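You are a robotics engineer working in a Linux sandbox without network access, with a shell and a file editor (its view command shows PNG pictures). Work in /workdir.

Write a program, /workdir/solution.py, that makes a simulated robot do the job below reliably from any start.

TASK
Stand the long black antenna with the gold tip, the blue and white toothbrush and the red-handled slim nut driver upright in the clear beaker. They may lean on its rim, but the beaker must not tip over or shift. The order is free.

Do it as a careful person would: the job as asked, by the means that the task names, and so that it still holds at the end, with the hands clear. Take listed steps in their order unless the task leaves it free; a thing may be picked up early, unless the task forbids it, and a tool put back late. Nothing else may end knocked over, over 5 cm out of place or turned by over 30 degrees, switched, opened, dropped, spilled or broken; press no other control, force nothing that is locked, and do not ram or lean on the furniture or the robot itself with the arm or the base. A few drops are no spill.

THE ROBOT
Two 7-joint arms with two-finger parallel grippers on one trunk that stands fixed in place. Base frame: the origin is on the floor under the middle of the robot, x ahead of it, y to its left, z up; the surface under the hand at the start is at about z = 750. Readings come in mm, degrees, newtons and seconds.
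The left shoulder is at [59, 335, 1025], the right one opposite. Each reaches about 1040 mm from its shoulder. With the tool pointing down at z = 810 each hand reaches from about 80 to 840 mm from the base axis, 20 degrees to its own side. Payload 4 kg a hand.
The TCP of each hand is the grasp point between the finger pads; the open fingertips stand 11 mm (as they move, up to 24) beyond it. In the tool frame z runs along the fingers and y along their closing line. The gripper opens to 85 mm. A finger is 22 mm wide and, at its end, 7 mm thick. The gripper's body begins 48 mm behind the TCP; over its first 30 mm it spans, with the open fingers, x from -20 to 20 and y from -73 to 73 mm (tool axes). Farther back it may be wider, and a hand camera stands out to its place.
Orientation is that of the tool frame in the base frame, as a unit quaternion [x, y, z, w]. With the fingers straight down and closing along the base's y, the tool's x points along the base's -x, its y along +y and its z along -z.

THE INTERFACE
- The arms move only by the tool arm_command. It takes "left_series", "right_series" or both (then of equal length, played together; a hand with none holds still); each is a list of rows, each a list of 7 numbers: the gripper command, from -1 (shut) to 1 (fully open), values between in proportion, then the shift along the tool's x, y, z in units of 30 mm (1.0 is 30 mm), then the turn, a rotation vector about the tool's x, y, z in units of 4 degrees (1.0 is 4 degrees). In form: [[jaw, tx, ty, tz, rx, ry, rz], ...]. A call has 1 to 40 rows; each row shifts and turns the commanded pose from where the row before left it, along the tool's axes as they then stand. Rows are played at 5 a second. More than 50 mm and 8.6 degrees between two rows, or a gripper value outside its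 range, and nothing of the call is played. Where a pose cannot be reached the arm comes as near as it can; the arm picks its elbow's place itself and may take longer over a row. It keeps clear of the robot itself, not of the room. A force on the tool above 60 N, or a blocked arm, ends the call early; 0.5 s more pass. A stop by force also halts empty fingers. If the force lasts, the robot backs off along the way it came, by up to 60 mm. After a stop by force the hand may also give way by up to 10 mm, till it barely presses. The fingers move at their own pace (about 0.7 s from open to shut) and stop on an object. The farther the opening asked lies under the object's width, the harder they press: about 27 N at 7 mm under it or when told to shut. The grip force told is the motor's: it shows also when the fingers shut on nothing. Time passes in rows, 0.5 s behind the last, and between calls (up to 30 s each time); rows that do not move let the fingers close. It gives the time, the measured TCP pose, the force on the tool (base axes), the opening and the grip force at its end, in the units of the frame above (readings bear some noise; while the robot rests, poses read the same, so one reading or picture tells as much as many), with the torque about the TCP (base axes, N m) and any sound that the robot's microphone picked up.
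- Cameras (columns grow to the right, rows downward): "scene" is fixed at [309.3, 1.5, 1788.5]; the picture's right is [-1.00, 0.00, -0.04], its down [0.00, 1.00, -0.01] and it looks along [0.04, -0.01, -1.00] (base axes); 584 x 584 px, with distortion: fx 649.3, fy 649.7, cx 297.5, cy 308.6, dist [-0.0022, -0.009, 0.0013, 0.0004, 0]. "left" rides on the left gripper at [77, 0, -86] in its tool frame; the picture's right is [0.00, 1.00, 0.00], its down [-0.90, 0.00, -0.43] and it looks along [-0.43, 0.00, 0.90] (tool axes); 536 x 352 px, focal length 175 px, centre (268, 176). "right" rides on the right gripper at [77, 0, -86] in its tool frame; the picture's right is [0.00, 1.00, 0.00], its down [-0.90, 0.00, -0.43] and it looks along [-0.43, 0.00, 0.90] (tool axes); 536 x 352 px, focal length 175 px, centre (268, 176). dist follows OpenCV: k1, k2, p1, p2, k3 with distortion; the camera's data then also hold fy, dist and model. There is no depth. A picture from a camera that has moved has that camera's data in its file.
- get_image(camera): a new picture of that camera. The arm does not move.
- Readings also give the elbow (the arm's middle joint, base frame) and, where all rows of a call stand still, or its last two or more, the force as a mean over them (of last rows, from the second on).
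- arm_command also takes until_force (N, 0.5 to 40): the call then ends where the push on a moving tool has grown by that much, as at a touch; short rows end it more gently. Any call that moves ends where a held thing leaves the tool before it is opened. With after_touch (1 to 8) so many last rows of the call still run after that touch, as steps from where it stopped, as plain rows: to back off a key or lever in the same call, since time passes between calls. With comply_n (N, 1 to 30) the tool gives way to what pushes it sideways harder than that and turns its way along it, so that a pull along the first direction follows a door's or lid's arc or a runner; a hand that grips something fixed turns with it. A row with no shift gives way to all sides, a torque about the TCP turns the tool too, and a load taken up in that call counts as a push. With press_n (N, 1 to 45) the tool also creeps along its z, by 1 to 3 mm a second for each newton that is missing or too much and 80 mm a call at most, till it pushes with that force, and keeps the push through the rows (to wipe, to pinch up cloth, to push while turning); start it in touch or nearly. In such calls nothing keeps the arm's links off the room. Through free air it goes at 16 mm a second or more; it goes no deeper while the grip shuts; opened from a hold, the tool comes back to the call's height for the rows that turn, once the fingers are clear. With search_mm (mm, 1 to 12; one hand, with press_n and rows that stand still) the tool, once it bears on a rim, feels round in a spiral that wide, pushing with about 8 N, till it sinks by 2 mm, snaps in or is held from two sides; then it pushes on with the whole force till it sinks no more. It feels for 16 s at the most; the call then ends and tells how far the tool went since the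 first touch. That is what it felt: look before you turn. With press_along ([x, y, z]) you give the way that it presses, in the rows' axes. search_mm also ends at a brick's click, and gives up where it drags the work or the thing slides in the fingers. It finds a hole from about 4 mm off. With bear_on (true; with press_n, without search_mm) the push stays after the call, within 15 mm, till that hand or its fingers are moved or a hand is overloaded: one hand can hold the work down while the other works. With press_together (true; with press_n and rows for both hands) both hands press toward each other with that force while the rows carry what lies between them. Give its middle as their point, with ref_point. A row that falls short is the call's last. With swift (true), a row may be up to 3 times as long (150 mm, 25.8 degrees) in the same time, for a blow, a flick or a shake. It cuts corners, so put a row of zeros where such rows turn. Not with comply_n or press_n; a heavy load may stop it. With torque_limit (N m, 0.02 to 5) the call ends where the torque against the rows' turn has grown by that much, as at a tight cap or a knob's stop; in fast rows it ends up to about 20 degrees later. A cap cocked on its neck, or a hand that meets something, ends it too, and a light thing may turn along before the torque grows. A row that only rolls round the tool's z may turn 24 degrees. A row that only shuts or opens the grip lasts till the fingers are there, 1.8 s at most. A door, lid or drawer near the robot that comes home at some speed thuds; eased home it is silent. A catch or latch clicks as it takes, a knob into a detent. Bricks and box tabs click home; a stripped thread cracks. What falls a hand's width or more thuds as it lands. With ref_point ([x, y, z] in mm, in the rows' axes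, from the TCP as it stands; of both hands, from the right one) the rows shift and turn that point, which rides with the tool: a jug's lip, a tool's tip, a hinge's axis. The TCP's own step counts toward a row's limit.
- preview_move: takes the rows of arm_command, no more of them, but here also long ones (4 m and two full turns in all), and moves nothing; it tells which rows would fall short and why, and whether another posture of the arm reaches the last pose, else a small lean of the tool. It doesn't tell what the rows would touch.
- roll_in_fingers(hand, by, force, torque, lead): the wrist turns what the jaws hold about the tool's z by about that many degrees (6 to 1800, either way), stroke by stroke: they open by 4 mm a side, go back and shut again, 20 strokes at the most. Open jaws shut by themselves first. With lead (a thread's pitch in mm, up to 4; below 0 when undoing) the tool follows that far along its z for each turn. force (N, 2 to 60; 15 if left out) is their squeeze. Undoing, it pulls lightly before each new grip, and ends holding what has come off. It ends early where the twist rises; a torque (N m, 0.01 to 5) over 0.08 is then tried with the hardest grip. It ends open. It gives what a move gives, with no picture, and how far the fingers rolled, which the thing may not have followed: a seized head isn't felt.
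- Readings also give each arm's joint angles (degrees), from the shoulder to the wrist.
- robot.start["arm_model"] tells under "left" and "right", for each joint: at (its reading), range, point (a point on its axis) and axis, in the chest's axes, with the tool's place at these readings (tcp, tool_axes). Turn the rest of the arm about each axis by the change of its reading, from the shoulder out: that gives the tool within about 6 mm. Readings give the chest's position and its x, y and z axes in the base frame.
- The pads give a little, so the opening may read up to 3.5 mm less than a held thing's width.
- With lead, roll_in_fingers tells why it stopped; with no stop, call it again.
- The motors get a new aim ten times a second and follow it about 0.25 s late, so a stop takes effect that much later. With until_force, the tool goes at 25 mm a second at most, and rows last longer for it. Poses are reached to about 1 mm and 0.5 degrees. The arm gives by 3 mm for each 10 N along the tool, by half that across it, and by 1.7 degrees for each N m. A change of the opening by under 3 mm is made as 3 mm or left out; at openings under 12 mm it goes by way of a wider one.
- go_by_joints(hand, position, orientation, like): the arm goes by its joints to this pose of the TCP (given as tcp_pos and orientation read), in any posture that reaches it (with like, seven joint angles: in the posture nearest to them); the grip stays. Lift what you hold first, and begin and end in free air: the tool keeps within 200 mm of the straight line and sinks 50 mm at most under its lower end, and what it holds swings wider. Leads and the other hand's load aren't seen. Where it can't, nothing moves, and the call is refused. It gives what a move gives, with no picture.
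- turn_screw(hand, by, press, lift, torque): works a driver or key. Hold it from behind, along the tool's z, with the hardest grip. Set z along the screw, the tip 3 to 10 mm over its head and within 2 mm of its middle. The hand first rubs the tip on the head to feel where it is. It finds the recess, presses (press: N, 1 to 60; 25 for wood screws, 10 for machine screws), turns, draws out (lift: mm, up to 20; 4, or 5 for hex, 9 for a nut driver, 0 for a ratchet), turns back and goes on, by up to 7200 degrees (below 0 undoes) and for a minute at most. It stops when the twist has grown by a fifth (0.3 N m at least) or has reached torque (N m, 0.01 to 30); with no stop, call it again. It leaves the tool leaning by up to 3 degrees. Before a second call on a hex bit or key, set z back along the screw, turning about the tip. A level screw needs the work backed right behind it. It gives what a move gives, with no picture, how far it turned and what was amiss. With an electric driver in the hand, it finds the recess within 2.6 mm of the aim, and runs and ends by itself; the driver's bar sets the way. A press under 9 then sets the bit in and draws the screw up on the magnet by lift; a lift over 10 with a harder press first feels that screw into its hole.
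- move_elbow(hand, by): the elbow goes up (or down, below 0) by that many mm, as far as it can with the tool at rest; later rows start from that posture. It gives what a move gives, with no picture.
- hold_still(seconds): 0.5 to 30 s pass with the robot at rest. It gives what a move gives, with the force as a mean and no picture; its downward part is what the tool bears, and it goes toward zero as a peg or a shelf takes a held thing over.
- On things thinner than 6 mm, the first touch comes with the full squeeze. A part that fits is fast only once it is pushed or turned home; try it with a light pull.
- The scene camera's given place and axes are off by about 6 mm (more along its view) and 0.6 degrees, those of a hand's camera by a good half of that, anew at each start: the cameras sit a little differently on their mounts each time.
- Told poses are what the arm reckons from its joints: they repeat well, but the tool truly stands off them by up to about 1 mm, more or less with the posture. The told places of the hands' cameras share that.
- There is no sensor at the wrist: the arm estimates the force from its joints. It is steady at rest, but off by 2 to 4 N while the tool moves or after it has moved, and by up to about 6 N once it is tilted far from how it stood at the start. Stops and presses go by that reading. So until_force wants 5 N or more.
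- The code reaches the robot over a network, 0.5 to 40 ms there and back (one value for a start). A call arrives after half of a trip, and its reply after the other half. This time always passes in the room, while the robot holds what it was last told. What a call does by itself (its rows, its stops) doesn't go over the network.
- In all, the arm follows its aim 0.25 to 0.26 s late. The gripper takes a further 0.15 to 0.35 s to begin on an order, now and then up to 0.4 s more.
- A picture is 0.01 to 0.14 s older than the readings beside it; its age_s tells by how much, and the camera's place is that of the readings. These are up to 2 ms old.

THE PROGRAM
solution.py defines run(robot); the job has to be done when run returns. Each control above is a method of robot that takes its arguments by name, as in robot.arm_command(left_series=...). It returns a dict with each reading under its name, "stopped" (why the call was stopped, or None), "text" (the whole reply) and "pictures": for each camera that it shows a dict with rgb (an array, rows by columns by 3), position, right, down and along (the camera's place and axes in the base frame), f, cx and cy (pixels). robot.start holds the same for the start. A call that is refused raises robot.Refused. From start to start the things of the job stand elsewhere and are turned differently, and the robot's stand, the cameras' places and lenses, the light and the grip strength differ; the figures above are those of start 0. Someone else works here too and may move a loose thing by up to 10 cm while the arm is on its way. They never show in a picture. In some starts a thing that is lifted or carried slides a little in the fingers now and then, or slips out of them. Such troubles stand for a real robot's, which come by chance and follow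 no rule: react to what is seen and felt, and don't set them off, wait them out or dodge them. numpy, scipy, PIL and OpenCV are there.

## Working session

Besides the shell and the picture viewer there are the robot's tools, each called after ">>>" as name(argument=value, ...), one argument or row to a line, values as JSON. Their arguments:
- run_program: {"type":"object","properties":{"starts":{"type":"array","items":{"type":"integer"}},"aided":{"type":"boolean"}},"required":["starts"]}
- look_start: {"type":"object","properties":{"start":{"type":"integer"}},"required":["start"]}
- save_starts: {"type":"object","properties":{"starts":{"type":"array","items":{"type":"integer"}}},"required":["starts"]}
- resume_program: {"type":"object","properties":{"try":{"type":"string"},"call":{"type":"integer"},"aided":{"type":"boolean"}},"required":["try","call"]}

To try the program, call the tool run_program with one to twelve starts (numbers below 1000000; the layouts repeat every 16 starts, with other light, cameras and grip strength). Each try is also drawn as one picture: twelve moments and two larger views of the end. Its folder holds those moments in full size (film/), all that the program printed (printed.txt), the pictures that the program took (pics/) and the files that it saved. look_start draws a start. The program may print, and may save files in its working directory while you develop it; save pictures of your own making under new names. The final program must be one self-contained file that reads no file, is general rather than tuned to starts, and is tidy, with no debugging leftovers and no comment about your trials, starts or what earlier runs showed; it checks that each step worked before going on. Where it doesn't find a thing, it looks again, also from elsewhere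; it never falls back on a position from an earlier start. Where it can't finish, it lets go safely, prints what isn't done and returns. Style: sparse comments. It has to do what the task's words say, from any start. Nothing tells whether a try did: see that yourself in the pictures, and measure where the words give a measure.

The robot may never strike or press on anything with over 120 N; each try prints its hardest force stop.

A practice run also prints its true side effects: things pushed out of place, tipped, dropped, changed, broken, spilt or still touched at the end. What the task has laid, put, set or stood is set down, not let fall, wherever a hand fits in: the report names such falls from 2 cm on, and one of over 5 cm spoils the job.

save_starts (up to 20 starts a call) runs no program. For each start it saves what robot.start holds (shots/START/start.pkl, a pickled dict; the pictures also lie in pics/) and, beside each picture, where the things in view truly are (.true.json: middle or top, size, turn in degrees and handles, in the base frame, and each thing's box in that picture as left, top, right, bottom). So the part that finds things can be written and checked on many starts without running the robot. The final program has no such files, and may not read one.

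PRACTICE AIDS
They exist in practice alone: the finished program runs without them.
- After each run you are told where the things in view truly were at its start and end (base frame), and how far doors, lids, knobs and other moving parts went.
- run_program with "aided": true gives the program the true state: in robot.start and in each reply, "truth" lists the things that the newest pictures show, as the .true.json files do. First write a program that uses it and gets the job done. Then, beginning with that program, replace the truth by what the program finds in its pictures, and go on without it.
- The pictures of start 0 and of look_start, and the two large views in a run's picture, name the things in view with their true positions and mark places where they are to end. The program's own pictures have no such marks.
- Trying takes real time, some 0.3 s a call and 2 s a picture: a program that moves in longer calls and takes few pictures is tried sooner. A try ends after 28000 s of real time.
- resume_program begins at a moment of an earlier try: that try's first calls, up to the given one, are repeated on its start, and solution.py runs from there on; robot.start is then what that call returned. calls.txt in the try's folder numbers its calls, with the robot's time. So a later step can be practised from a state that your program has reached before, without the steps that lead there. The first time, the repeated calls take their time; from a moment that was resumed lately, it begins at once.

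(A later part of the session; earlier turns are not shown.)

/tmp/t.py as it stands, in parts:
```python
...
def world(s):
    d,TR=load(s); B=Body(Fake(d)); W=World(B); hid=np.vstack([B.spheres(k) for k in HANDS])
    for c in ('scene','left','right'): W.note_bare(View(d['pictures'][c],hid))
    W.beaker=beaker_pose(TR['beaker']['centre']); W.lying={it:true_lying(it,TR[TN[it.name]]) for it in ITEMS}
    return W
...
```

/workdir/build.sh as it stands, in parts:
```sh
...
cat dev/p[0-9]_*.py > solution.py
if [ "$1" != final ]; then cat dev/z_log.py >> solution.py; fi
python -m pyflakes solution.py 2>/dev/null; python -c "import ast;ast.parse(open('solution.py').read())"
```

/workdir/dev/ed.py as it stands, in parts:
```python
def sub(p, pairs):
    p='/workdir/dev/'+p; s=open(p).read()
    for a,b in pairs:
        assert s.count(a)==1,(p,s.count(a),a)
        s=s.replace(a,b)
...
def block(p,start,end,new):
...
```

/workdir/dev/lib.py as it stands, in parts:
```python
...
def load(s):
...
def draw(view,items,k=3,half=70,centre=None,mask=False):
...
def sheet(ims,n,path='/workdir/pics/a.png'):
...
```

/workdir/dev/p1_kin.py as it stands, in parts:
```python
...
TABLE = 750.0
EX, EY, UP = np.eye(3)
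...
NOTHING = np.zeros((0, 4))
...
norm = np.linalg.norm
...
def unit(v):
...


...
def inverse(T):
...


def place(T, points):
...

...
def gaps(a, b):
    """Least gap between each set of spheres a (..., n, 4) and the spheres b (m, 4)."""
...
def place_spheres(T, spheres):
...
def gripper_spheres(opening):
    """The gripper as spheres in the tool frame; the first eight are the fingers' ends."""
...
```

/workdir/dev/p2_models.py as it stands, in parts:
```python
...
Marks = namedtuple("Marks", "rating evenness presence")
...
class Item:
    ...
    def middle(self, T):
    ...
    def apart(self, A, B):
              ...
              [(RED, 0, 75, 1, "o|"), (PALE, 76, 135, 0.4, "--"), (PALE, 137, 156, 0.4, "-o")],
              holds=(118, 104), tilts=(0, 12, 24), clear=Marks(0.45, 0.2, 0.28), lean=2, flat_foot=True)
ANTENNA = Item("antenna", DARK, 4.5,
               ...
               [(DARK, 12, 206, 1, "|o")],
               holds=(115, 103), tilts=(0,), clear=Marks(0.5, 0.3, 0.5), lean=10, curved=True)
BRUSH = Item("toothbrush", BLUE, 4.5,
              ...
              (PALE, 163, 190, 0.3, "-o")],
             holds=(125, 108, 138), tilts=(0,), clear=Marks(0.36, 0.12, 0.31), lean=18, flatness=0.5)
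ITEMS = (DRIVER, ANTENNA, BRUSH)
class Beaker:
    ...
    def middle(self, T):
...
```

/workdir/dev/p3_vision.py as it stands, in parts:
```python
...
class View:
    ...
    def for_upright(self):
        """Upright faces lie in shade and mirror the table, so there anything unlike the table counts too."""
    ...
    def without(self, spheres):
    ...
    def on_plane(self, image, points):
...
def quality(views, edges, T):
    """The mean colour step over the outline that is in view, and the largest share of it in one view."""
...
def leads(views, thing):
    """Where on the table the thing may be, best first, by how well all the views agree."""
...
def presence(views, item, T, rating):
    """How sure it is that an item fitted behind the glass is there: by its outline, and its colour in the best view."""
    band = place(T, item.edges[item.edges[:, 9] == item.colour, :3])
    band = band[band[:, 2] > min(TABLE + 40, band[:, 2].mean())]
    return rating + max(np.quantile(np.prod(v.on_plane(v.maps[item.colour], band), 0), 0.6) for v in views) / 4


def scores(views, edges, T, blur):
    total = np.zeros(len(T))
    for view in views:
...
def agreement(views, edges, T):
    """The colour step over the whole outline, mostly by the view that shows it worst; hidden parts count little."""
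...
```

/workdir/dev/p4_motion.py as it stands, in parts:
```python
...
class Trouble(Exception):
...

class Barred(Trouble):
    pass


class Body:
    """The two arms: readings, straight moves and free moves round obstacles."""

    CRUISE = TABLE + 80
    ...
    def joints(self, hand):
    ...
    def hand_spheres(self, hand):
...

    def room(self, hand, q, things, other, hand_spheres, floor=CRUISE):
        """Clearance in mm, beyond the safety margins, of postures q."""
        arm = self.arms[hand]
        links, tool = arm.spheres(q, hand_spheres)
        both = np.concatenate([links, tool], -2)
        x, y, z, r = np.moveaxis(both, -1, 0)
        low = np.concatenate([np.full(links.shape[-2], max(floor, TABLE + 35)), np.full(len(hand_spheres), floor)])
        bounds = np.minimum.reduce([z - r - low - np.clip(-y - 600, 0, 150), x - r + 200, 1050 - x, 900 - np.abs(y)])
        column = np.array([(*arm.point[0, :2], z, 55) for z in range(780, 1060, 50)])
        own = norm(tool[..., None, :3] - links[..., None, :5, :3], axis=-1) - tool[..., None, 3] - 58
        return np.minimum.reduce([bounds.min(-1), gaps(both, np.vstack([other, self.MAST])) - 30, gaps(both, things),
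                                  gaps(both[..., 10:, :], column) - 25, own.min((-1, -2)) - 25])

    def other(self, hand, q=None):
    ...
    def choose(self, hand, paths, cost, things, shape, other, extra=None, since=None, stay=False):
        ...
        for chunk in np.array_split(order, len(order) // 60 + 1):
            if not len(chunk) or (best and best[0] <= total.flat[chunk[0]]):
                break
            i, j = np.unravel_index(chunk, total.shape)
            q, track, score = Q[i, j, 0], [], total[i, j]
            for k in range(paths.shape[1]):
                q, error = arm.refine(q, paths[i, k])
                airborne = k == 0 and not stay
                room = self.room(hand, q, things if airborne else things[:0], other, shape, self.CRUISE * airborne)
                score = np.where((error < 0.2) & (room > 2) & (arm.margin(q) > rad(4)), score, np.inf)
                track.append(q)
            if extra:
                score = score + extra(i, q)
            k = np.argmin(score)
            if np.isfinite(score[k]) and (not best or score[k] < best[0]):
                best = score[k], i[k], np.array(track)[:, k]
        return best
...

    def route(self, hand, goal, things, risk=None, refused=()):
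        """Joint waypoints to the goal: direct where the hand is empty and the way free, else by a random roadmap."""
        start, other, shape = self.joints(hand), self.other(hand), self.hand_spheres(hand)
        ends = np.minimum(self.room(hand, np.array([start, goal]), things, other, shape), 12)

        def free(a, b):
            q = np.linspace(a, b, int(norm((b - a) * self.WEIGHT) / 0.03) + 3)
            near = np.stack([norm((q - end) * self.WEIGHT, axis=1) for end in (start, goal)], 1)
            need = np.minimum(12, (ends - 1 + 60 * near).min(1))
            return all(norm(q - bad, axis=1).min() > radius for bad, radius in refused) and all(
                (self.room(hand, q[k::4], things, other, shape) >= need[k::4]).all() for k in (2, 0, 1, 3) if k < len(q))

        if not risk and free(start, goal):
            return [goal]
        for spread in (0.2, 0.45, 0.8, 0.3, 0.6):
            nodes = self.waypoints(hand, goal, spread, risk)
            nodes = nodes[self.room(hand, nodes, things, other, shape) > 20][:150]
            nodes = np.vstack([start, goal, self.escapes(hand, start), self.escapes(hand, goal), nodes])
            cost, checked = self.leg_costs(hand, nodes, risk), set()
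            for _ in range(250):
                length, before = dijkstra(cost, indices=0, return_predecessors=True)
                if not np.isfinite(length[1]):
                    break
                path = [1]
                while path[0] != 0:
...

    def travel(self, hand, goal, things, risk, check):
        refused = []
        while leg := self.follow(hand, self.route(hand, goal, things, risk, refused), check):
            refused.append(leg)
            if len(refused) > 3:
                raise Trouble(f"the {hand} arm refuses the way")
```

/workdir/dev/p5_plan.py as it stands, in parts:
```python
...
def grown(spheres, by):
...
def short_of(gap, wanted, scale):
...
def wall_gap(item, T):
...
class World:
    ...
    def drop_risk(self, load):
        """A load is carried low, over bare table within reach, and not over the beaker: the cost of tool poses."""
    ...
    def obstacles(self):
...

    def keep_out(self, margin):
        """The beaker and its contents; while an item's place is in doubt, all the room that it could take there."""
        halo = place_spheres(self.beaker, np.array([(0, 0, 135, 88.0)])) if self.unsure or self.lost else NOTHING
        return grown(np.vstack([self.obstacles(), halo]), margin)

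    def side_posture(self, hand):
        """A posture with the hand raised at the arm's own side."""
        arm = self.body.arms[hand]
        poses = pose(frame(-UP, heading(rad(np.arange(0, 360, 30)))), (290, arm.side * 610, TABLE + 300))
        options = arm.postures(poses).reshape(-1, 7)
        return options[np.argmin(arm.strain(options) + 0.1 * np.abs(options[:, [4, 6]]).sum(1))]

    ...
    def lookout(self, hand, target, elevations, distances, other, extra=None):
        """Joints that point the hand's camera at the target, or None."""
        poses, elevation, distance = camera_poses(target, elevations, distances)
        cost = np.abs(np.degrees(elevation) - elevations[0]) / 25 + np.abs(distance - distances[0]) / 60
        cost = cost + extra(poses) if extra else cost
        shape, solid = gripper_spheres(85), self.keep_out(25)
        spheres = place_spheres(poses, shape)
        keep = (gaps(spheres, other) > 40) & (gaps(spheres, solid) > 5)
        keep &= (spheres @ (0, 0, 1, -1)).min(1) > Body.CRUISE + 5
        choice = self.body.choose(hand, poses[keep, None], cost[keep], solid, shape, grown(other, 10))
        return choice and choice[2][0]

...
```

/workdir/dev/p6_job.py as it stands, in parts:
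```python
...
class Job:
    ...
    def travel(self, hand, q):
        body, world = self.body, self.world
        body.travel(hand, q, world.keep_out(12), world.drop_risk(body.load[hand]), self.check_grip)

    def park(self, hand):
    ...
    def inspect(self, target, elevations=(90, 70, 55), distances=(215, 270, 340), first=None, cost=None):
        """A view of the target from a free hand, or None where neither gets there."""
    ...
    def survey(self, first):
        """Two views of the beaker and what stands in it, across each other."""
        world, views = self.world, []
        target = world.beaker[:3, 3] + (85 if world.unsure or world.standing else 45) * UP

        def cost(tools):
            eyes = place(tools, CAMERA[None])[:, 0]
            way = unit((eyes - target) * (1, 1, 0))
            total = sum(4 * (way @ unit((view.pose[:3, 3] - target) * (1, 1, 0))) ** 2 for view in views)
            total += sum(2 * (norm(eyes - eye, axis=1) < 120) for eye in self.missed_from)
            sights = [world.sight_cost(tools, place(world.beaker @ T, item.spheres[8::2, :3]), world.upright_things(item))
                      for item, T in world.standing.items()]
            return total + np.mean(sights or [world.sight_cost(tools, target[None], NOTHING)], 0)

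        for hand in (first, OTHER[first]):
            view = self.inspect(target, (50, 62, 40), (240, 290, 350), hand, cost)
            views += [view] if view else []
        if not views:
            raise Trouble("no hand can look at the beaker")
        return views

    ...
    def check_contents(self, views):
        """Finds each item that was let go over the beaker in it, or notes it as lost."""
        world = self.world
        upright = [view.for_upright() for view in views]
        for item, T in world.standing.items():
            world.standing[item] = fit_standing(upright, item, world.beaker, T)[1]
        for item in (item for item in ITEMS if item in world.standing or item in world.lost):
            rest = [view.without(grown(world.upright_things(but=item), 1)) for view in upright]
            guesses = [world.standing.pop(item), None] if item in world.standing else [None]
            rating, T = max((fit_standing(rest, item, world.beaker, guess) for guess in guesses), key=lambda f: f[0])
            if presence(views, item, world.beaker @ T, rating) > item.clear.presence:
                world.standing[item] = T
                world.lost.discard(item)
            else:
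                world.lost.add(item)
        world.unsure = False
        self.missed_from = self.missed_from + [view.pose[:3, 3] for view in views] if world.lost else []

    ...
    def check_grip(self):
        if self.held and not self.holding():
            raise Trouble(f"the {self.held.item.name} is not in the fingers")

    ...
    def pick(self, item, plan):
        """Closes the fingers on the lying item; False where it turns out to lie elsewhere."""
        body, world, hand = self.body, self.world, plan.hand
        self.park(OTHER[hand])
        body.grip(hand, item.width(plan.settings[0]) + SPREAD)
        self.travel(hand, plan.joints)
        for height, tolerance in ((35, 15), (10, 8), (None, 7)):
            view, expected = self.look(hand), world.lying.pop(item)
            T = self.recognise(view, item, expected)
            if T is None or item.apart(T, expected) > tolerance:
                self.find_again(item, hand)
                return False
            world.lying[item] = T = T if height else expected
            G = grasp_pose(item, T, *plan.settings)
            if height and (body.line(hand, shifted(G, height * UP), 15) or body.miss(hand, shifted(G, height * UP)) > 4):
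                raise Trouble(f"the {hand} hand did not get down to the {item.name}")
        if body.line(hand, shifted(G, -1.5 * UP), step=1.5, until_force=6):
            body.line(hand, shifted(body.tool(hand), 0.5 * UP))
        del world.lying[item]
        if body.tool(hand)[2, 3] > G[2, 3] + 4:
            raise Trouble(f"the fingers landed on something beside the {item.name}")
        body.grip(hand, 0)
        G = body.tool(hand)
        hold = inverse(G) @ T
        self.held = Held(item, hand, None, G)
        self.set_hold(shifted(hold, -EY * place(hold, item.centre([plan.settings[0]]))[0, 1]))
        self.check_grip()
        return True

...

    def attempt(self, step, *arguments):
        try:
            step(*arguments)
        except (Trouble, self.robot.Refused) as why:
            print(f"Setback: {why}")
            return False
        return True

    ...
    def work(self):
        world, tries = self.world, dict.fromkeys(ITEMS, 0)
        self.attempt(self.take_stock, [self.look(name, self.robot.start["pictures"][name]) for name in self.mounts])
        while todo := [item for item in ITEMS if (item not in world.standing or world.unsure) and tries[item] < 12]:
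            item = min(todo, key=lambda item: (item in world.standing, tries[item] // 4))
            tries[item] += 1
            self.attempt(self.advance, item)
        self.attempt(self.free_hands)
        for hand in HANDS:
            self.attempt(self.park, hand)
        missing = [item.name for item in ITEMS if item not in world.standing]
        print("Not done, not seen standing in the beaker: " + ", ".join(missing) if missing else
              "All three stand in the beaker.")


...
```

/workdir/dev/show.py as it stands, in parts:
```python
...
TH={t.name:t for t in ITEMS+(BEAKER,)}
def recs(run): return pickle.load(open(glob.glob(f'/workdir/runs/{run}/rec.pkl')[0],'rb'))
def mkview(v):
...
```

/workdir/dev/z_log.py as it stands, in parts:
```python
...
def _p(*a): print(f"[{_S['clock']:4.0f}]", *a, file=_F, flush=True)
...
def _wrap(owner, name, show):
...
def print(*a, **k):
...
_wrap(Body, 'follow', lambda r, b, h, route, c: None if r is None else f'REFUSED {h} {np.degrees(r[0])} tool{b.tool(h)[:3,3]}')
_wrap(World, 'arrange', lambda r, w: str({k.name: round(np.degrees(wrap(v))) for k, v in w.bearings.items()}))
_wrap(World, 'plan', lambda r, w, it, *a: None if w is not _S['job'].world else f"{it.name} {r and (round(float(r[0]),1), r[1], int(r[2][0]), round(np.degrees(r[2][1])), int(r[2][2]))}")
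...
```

```bash
cd /workdir && cat > /tmp/s3.py <<'EOF'
__name__='x'
exec(open('/workdir/dev/show.py').read())
D=pickle.load(open('/tmp/s1_0.pkl','rb'))+pickle.load(open('/tmp/s1_1.pkl','rb'))
C={}; rows={}; F=[]
for d in D:
    run,k,nm,pres,q,T=[d[x] for x in 'run k nm pres q T'.split()]
    if run not in C: C={run:recs(run)}
    V=[mkview(v) for v in C[run][k][2]]; item=TH[nm]
    if (run,k,nm) in (('015_start105',29,'toothbrush'),('015_start101',28,'toothbrush')): pres=True
    if run=='015_start105' and k>29: continue
    if run=='017_start206' and nm=='antenna': pres=False
    rest=[v.for_upright().without(grown(d['others'],1)) for v in V]
    pv=[quality([v],item.edges,T) for v in rest]
    band = place(T, item.edges[item.edges[:, 9] == item.colour, :3]); band = band[band[:, 2] > min(TABLE + 40, band[:, 2].mean())]
    col=[np.quantile(np.prod(v.on_plane(v.maps[item.colour], band), 0), 0.6) for v in V]
    F.append(dict(run=run,k=k,nm=nm,pres=pres,q=q,pv=pv,col=col,wall=wall_gap(item,inverse(d['B'])@T),moved=d['old'] is not None and item.apart(T,d['old']),two=item.apart(d['fits'][0][1],d['fits'][-1][1]),qs=[f[0] for f in d['fits']]))
pickle.dump(F,open('/tmp/F.pkl','wb'))
EOF
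OMP_NUM_THREADS=1 python /tmp/s3.py; cat > /tmp/s4.py <<'EOF'
import pickle,numpy as np
F=pickle.load(open('/tmp/F.pkl','rb'))
def sh(f): return f"{f['run'][1:3]}/{f['run'][9:]}#{f['k']} q{f['q']:.2f} pv"+' '.join(f"{a:.2f}/{b:.1f}" for a,b in f['pv'])+" col "+' '.join(f"{c:.2f}" for c in f['col'])+f" wall{f['wall']:.1f} mv{f['moved']:.0f} two{f['two']:.0f} qs{np.round(f['qs'],2)}"
for nm in ('nut driver','antenna','toothbrush'):
    for pres in (True,False):
        G=sorted([f for f in F if f['nm']==nm and f['pres']==pres],key=lambda f:f['q'],reverse=not pres)
        print(nm,pres,len(G),'median',round(np.median([f['q'] for f in G]),2))
        for f in G[:6 if pres else 4]: print('   ',sh(f))
print('moved')
for f in F:
    if f['pres'] and f['moved']>12: print('  ',f['nm'],sh(f))
EOF
python /tmp/s4.py
```

```text
nut driver True 119 median 0.23
    13/7#38 q0.14 pv0.19/0.3 0.32/0.4 col 0.03 1.00 wall5.6 mv4 two0 qs[0.14 0.14]
    15/112#26 q0.15 pv0.32/0.9 0.11/0.6 col 1.00 0.83 wall-2.9 mv2 two0 qs[0.15 0.15]
    13/4#33 q0.15 pv0.18/0.6 0.21/0.6 col 0.99 1.00 wall1.1 mv31 two1 qs[0.15 0.15]
    16/105#26 q0.16 pv0.17/0.6 0.23/0.7 col 0.97 0.99 wall2.9 mv0 two2 qs[0.16 0.15]
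    16/114#29 q0.16 pv0.15/0.6 0.27/0.8 col 0.98 1.00 wall3.8 mv2 two1 qs[0.16 0.15]
    13/11#44 q0.16 pv0.45/0.3 0.22/0.4 col 0.98 0.02 wall7.2 mv0 two1 qs[0.16 0.16]
nut driver False 57 median 0.06
    17/209#35 q0.14 pv0.18/0.5 0.18/0.5 col 0.00 0.01 wall-1.3 mv0 two0 qs[0.14]
    17/209#71 q0.12 pv0.19/0.5 0.17/0.3 col 0.01 0.03 wall-1.4 mv0 two0 qs[0.12]
    17/209#49 q0.12 pv0.15/0.3 0.19/0.4 col 0.01 0.00 wall-3.1 mv0 two0 qs[0.12]
    17/209#64 q0.12 pv0.26/0.4 0.11/0.4 col 0.00 0.00 wall-2.3 mv0 two0 qs[0.12]
antenna True 88 median 0.55
    15/110#33 q0.27 pv0.74/0.4 0.25/1.0 col 1.00 1.00 wall0.6 mv0 two1 qs[0.27 0.27]
    15/104#30 q0.28 pv0.39/0.6 0.39/0.9 col 1.00 1.00 wall0.9 mv0 two45 qs[0.26 0.28]
    13/12#25 q0.41 pv0.70/0.9 0.62/0.5 col 1.00 1.00 wall2.0 mv0 two0 qs[0.41 0.4 ]
    13/4#33 q0.41 pv0.59/0.9 0.40/0.9 col 1.00 1.00 wall0.3 mv0 two0 qs[0.41 0.41]
    13/11#44 q0.42 pv0.67/0.9 0.67/0.4 col 1.00 1.00 wall1.4 mv0 two0 qs[0.42 0.42]
    13/11#35 q0.42 pv0.67/0.9 0.63/0.5 col 1.00 1.00 wall1.4 mv0 two0 qs[0.42 0.42]
antenna False 88 median 0.08
    17/206#22 q0.15 pv0.07/0.8 0.39/1.0 col 0.33 0.94 wall-3.4 mv61 two46 qs[0.15 0.13]
    16/123#25 q0.15 pv0.16/0.8 0.19/0.7 col 0.59 0.31 wall-1.2 mv0 two0 qs[0.15]
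    17/214#21 q0.14 pv0.17/0.8 0.18/0.5 col 0.47 0.13 wall-3.4 mv0 two0 qs[0.14]
    17/203#11 q0.14 pv0.17/0.7 0.17/0.5 col 0.37 0.68 wall3.9 mv0 two0 qs[0.14]
toothbrush True 44 median 0.24
    17/213#45 q0.14 pv0.05/0.4 0.32/1.0 col 0.00 0.52 wall-2.5 mv0 two2 qs[0.14 0.14]
    17/206#30 q0.15 pv0.11/0.7 0.30/1.0 col 0.00 0.86 wall4.1 mv25 two27 qs[0.15 0.14]
    17/203#25 q0.16 pv0.32/1.0 0.16/0.3 col 0.64 0.00 wall-1.5 mv2 two23 qs[0.15 0.16]
    15/112#26 q0.17 pv0.09/0.2 0.47/0.8 col 0.00 0.86 wall4.0 mv0 two3 qs[0.17 0.16]
    13/3#29 q0.18 pv0.39/1.0 0.12/0.4 col 0.67 0.00 wall-0.0 mv0 two3 qs[0.18 0.17]
    13/7#38 q0.18 pv0.09/0.4 0.45/0.9 col 0.00 0.79 wall0.7 mv15 two8 qs[0.18 0.16]
toothbrush False 132 median 0.09
    15/102#19 q0.15 pv0.40/0.3 0.25/0.3 col 0.00 0.00 wall1.8 mv0 two0 qs[0.15]
    15/101#21 q0.15 pv0.37/0.2 0.32/0.2 col 0.00 0.00 wall0.4 mv0 two0 qs[0.15]
    15/112#18 q0.15 pv0.34/0.2 0.39/0.2 col 0.00 0.00 wall-0.8 mv0 two0 qs[0.15]
    17/214#28 q0.15 pv0.32/0.2 0.32/0.3 col 0.00 0.00 wall2.2 mv0 two0 qs[0.15]
moved
   nut driver 13/4#33 q0.15 pv0.18/0.6 0.21/0.6 col 0.99 1.00 wall1.1 mv31 two1 qs[0.15 0.15]
   toothbrush 16/114#29 q0.19 pv0.53/0.8 0.12/0.4 col 0.93 0.02 wall3.7 mv21 two8 qs[0.19 0.17]
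   toothbrush 17/206#30 q0.15 pv0.11/0.7 0.30/1.0 col 0.00 0.86 wall4.1 mv25 two27 qs[0.15 0.14]
   antenna 17/208#28 q0.45 pv0.60/0.6 0.71/0.8 col 0.98 1.00 wall1.5 mv18 two0 qs[0.45 0.45]
   antenna 17/212#28 q0.44 pv0.61/0.6 0.72/0.8 col 1.00 1.00 wall2.9 mv17 two7 qs[0.44 0.4 ]
   nut driver 17/214#46 q0.23 pv0.36/1.0 0.20/0.9 col 0.97 1.00 wall2.9 mv21 two21 qs[0.23 0.22]
   toothbrush 17/214#59 q0.20 pv0.43/1.0 0.16/0.5 col 0.73 0.00 wall1.5 mv18 two21 qs[0.2 0.2]
   toothbrush 13/7#38 q0.18 pv0.09/0.4 0.45/0.9 col 0.00 0.79 wall0.7 mv15 two8 qs[0.18 0.16]
   toothbrush 16/115#29 q0.22 pv0.27/0.8 0.24/0.8 col 0.20 0.29 wall1.6 mv18 two20 qs[0.22 0.21]
   antenna 17/205#26 q0.49 pv0.60/0.7 0.67/0.9 col 1.00 1.00 wall1.9 mv24 two0 qs[0.49 0.49]
   toothbrush 17/207#32 q0.23 pv0.31/0.7 0.25/0.8 col 0.38 0.42 wall0.9 mv25 two23 qs[0.23 0.2 ]
   antenna 17/209#35 q0.55 pv0.61/0.9 0.55/1.0 col 1.00 1.00 wall1.8 mv19 two0 qs[0.55 0.55]
   toothbrush 17/209#75 q0.30 pv0.48/0.9 0.39/0.5 col 1.00 0.86 wall0.5 mv68 two3 qs[0.29 0.3 ]
   nut driver 17/211#40 q0.16 pv0.16/0.7 0.28/0.7 col 0.84 0.72 wall1.5 mv21 two0 qs[0.16 0.16]
   antenna 17/211#40 q0.59 pv0.84/0.8 0.83/0.6 col 1.00 1.00 wall3.3 mv18 two11 qs[0.59 0.58]
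```

```bash
cd /workdir && cat > /tmp/v1.py <<'EOF'
import sys
A=sys.argv[1:]; __name__='x'
exec(open('/workdir/dev/show.py').read())
D=pickle.load(open('/tmp/s1_0.pkl','rb'))+pickle.load(open('/tmp/s1_1.pkl','rb'))
ims=[]
for a in A:
    r,s,k,nm=a.split('/'); run=f'0{r}_start{s}'; k=int(k)
    d=[d for d in D if d['run']==run and d['k']==k and d['nm'][0]==nm][0]
    for v in recs(run)[k][2]:
        V=mkview(v); it=TH[d['nm']]
        im=draw(V,[(it.edges,d['T'])],2,95,d['B'][:3,3]+90*UP,True); cv2.putText(im,a,(4,14),0,.5,(255,255,0),1); ims.append(im)
sheet(ims,4)
EOF
python /tmp/v1.py 17/213/45/t 17/206/30/t 17/203/25/t 15/112/26/t 13/3/29/t 13/7/38/t 17/214/59/t 16/114/29/t
```

```text
(no output)
```

View /workdir/pics/a.png

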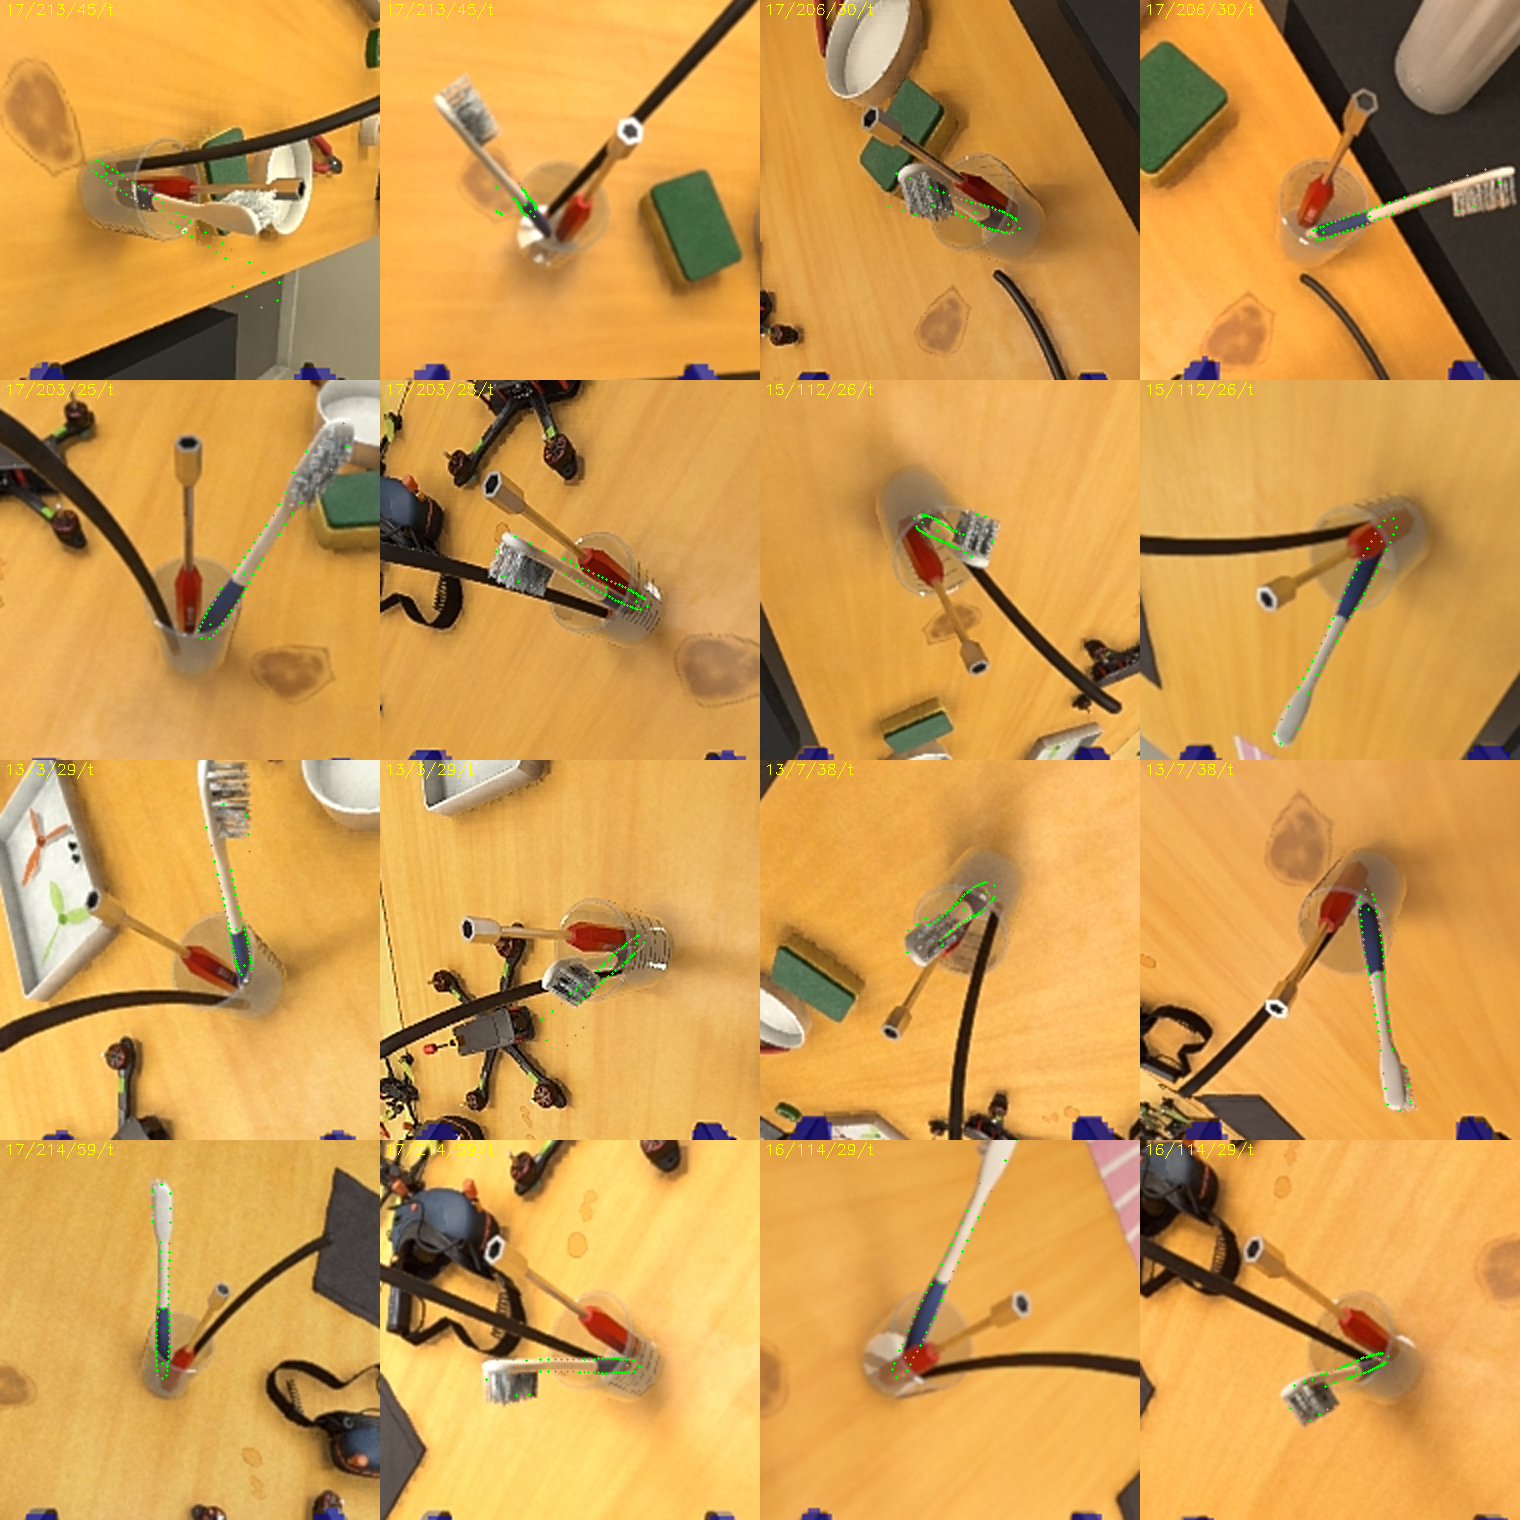

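```bash
cd /workdir && cat > /tmp/s5.py <<'EOF'
import sys
part=int(sys.argv[1]); __name__='x'
exec(open('/workdir/dev/show.py').read())
D=pickle.load(open(f'/tmp/s1_{part}.pkl','rb'))
C={}; out=[]
for d in D:
    run,k,nm,pres=[d[x] for x in 'run k nm pres'.split()]
    if not run.startswith('017'): continue
    if run not in C: C={run:recs(run)}
    V=[mkview(v) for v in C[run][k][2]]; item=TH[nm]
    if run=='017_start206' and nm=='antenna': pres=False
    t=time.process_time()
    L=leads(V,item)
    a,T=max(((agreement(V,item.edges,T),T) for _,T in L),key=lambda f:f[0])
    out.append(dict(run=run,k=k,nm=nm,pres=pres,a=a,lead=L[0][0],dist=norm(item.middle(T)[:2]-d['B'][:2,3]),q=d['q'],t=time.process_time()-t))
pickle.dump(out,open(f'/tmp/s5_{part}.pkl','wb'))
EOF
export OMP_NUM_THREADS=1; time (python /tmp/s5.py 0 & python /tmp/s5.py 1; wait); python - <<'EOF'
import pickle,numpy as np
F=pickle.load(open('/tmp/s5_0.pkl','rb'))+pickle.load(open('/tmp/s5_1.pkl','rb'))
sh=lambda f:f"{f['run'][9:]}#{f['k']} a{f['a']:.2f} l{f['lead']:.2f} d{f['dist']:.0f} q{f['q']:.2f}"
print(np.mean([f['t'] for f in F]))
for nm in ('nut driver','antenna','toothbrush'):
    print(nm,'standing:',' | '.join(sh(f) for f in sorted([f for f in F if f['nm']==nm and f['pres']],key=lambda f:-f['a'])[:5]))
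    print(nm,'lying near:',' | '.join(sh(f) for f in sorted([f for f in F if f['nm']==nm and not f['pres'] and f['dist']<170],key=lambda f:f['a'])[:14]))
EOF
```

```text
2.601661043426469
nut driver standing: 211#40 a0.32 l0.28 d303 q0.16 | 206#14 a0.31 l0.29 d461 q0.31 | 213#45 a0.26 l0.25 d461 q0.16 | 207#17 a0.19 l0.28 d214 q0.30 | 206#22 a0.17 l0.26 d466 q0.31
nut driver lying near: 207#1 a0.23 l0.40 d153 q0.06 | 207#8 a0.30 l0.40 d152 q0.05 | 214#8 a0.54 l0.47 d93 q0.05 | 214#13 a0.55 l0.48 d94 q0.04 | 214#1 a0.55 l0.47 d125 q0.05
antenna standing: 205#18 a0.30 l0.30 d166 q0.58 | 205#26 a0.30 l0.26 d213 q0.49 | 208#21 a0.29 l0.29 d143 q0.64 | 208#28 a0.29 l0.28 d134 q0.45 | 207#24 a0.28 l0.33 d112 q0.52
antenna lying near: 213#14 a0.24 l0.28 d152 q0.09 | 206#22 a0.49 l0.60 d133 q0.15 | 206#30 a0.54 l0.60 d134 q0.12 | 206#18 a0.59 l0.61 d132 q0.13
toothbrush standing: 209#40 a0.17 l0.44 d125 q0.23 | 209#59 a0.15 l0.22 d535 q0.24 | 209#35 a0.15 l0.25 d82 q0.39 | 209#75 a0.15 l0.26 d94 q0.30 | 209#71 a0.14 l0.25 d100 q0.41
toothbrush lying near: 206#1 a0.25 l0.48 d160 q0.06 | 208#21 a0.35 l0.38 d147 q0.11 | 206#18 a0.42 l0.44 d160 q0.10 | 206#14 a0.47 l0.50 d159 q0.09 | 212#19 a0.51 l0.48 d104 q0.11 | 212#1 a0.53 l0.54 d106 q0.05 | 208#11 a0.58 l0.50 d147 q0.09 | 212#12 a0.59 l0.51 d105 q0.09 | 208#1 a0.73 l0.62 d147 q0.05
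real	5m2.480s
user	8m58.430s
sys	0m0.623s
```

```bash
cd /workdir && cat > /tmp/e2.py <<'EOF'
exec(open('/workdir/dev/ed.py').read())
sub('p2_models.py',[('Marks(0.45, 0.2, 0.28)','Marks(0.45, 0.2, 0.26)'),('Marks(0.5, 0.3, 0.5)','Marks(0.5, 0.3, 0.44)'),('Marks(0.36, 0.12, 0.31)','Marks(0.36, 0.12, 0.22)')])
sub('p3_vision.py',[
('''    """How sure it is that an item fitted behind the glass is there: by its outline, and its colour in the best view."""
''','''    """How sure it is that an item fitted behind the glass is there: by its outline, and its colour in the best view.

    Colour that is better explained by such an item lying on the table does not count."""
    for _, lead in leads(views, item):
        if agreement(views, item.edges, lead) > rating + 0.08:
            views = [view.without(grown(place_spheres(lead, item.spheres), 3)) for view in views]
            break
'''),
])
sub('p4_motion.py',[
('''class Barred(Trouble):
    pass
''','''class Barred(Trouble):
    pass


class Slip(Trouble):
    pass
'''),
('''    def room(self, hand, q, things, other, hand_spheres, floor=CRUISE):
        """Clearance in mm, beyond the safety margins, of postures q."""''',
'''    def room(self, hand, q, zones, other, hand_spheres, floor=CRUISE):
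        """Clearances beyond the safety margins, of postures q: from the room, the robot's parts and each zone."""'''),
('''        return np.minimum.reduce([bounds.min(-1), gaps(both, np.vstack([other, self.MAST])) - 30, gaps(both, things),
                                  gaps(both[..., 10:, :], column) - 25, own.min((-1, -2)) - 25])''',
'''        robot = [gaps(both, np.vstack([other, self.MAST])) - 30, gaps(both[..., 10:, :], column) - 25,
                 own.min((-1, -2)) - 25]
        return np.stack([bounds.min(-1), *robot, *(gaps(both, zone) for zone in zones)], -1)'''),
('''self.room(hand, q, things if airborne else things[:0], other, shape, self.CRUISE * airborne)''',
 '''self.room(hand, q, [things] * airborne, other, shape, self.CRUISE * airborne).min(-1)'''),
('def route(self, hand, goal, things, risk=None, refused=()):','def route(self, hand, goal, zones, risk=None, refused=()):'),
('np.array([start, goal]), things, other, shape), 12)','np.array([start, goal]), zones, other, shape), 12)'),
('(ends - 1 + 60 * near).min(1))','(ends - 1 + 60 * near[..., None]).min(1))'),
('self.room(hand, q[k::4], things, other, shape)','self.room(hand, q[k::4], zones, other, shape)'),
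('self.room(hand, nodes, things, other, shape) > 20','self.room(hand, nodes, zones, other, shape).min(-1) > 20'),
('def travel(self, hand, goal, things, risk, check):','def travel(self, hand, goal, zones, risk, check):'),
('self.route(hand, goal, things, risk, refused)','self.route(hand, goal, zones, risk, refused)'),
])
block('p5_plan.py','    def keep_out(self, margin):','    def side_posture','''    def halo(self):
        """All the room that the beaker's contents could take up."""
        filled = self.beaker is not None and (self.standing or self.lost or self.unsure)
        return place_spheres(self.beaker, np.array([(0, 0, 138, 105.0)])) if filled else NOTHING

''')
sub('p5_plan.py',[('shape, solid = gripper_spheres(85), self.keep_out(25)','shape, solid = gripper_spheres(85), np.vstack([grown(self.obstacles(), 25), grown(self.halo(), 10)])')])
sub('p6_job.py',[
('''        body.travel(hand, q, world.keep_out(12), world.drop_risk(body.load[hand]), self.check_grip)
''','''        solid, risk = grown(world.obstacles(), 12), world.drop_risk(body.load[hand])
        try:
            body.travel(hand, q, [solid, world.halo()], risk, self.check_grip)
        except Barred:
            body.travel(hand, q, [solid, grown(world.halo(), -30)], risk, self.check_grip)
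'''),
('''            sights = [world''','''            for item, T in world.standing.items():
                end_on = np.abs(unit(eyes - target) @ T[:3, 0])
                total += short_of(-end_on, -0.78, 0.1)
            sights = [world'''),
('self.inspect(target, (50, 62, 40), (240, 290, 350), hand, cost)','self.inspect(target, (50, 62, 40, 32), (240, 290, 350), hand, cost)'),
('raise Trouble(f"the {self.held.item.name} is not in the fingers")','raise Slip(f"the {self.held.item.name} is not in the fingers")'),
('''    def attempt(self, step, *arguments):
''','''    def attempt(self, step, *arguments):
        """Runs a step and gives what set it back, if anything."""
'''),
('''            return False
        return True

    def take_stock''','''            return why
        return None

    def take_stock'''),
('''        world, tries = self.world, dict.fromkeys(ITEMS, 0)
''','''        world, tries = self.world, dict.fromkeys(ITEMS, 0.0)
'''),
('''            tries[item] += 1
            self.attempt(self.advance, item)
''','''            tries[item] += 0.4 if isinstance(self.attempt(self.advance, item), Slip) else 1
'''),
])
sub('z_log.py',[("_wrap(World, 'arrange'","""_route = Body.route
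def _rt(b, hand, goal, zones, *a):
    try: return _route(b, hand, goal, zones, *a)
    except Barred: _p('BARRED', hand, [round(float(z[0,3])) for z in zones[1:] if len(z)], b.room(hand, np.array([b.joints(hand), goal]), zones, b.other(hand), b.hand_spheres(hand)).round().tolist()); raise
Body.route = _rt
_wrap(World, 'arrange'""")])
EOF
python /tmp/e2.py && ./build.sh && grep -n "keep_out" dev/*.py; cat > /tmp/s6.py <<'EOF'
import sys
part=int(sys.argv[1]); __name__='x'
exec(open('/workdir/dev/show.py').read())
D=pickle.load(open(f'/tmp/s1_{part}.pkl','rb'))
C={}; out=[]
for d in D:
    run,k,nm,pres,q,T=[d[x] for x in 'run k nm pres q T'.split()]
    if run not in C: C={run:recs(run)}
    V=[mkview(v) for v in C[run][k][2]]; item=TH[nm]
    if (run,k,nm) in (('015_start105',29,'toothbrush'),('015_start101',28,'toothbrush')): pres=True
    if run=='015_start105' and k>29: continue
    if run=='017_start206' and nm=='antenna': pres=False
    out.append((nm,pres,round(float(presence(V,item,T,q)),2),run[1:3]+'/'+run[9:],k))
pickle.dump(out,open(f'/tmp/s6_{part}.pkl','wb'))
EOF
export OMP_NUM_THREADS=1; (python /tmp/s6.py 0 & python /tmp/s6.py 1; wait) > /tmp/s6.log 2>&1 &
sleep 1
```

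```text
(no output)
```

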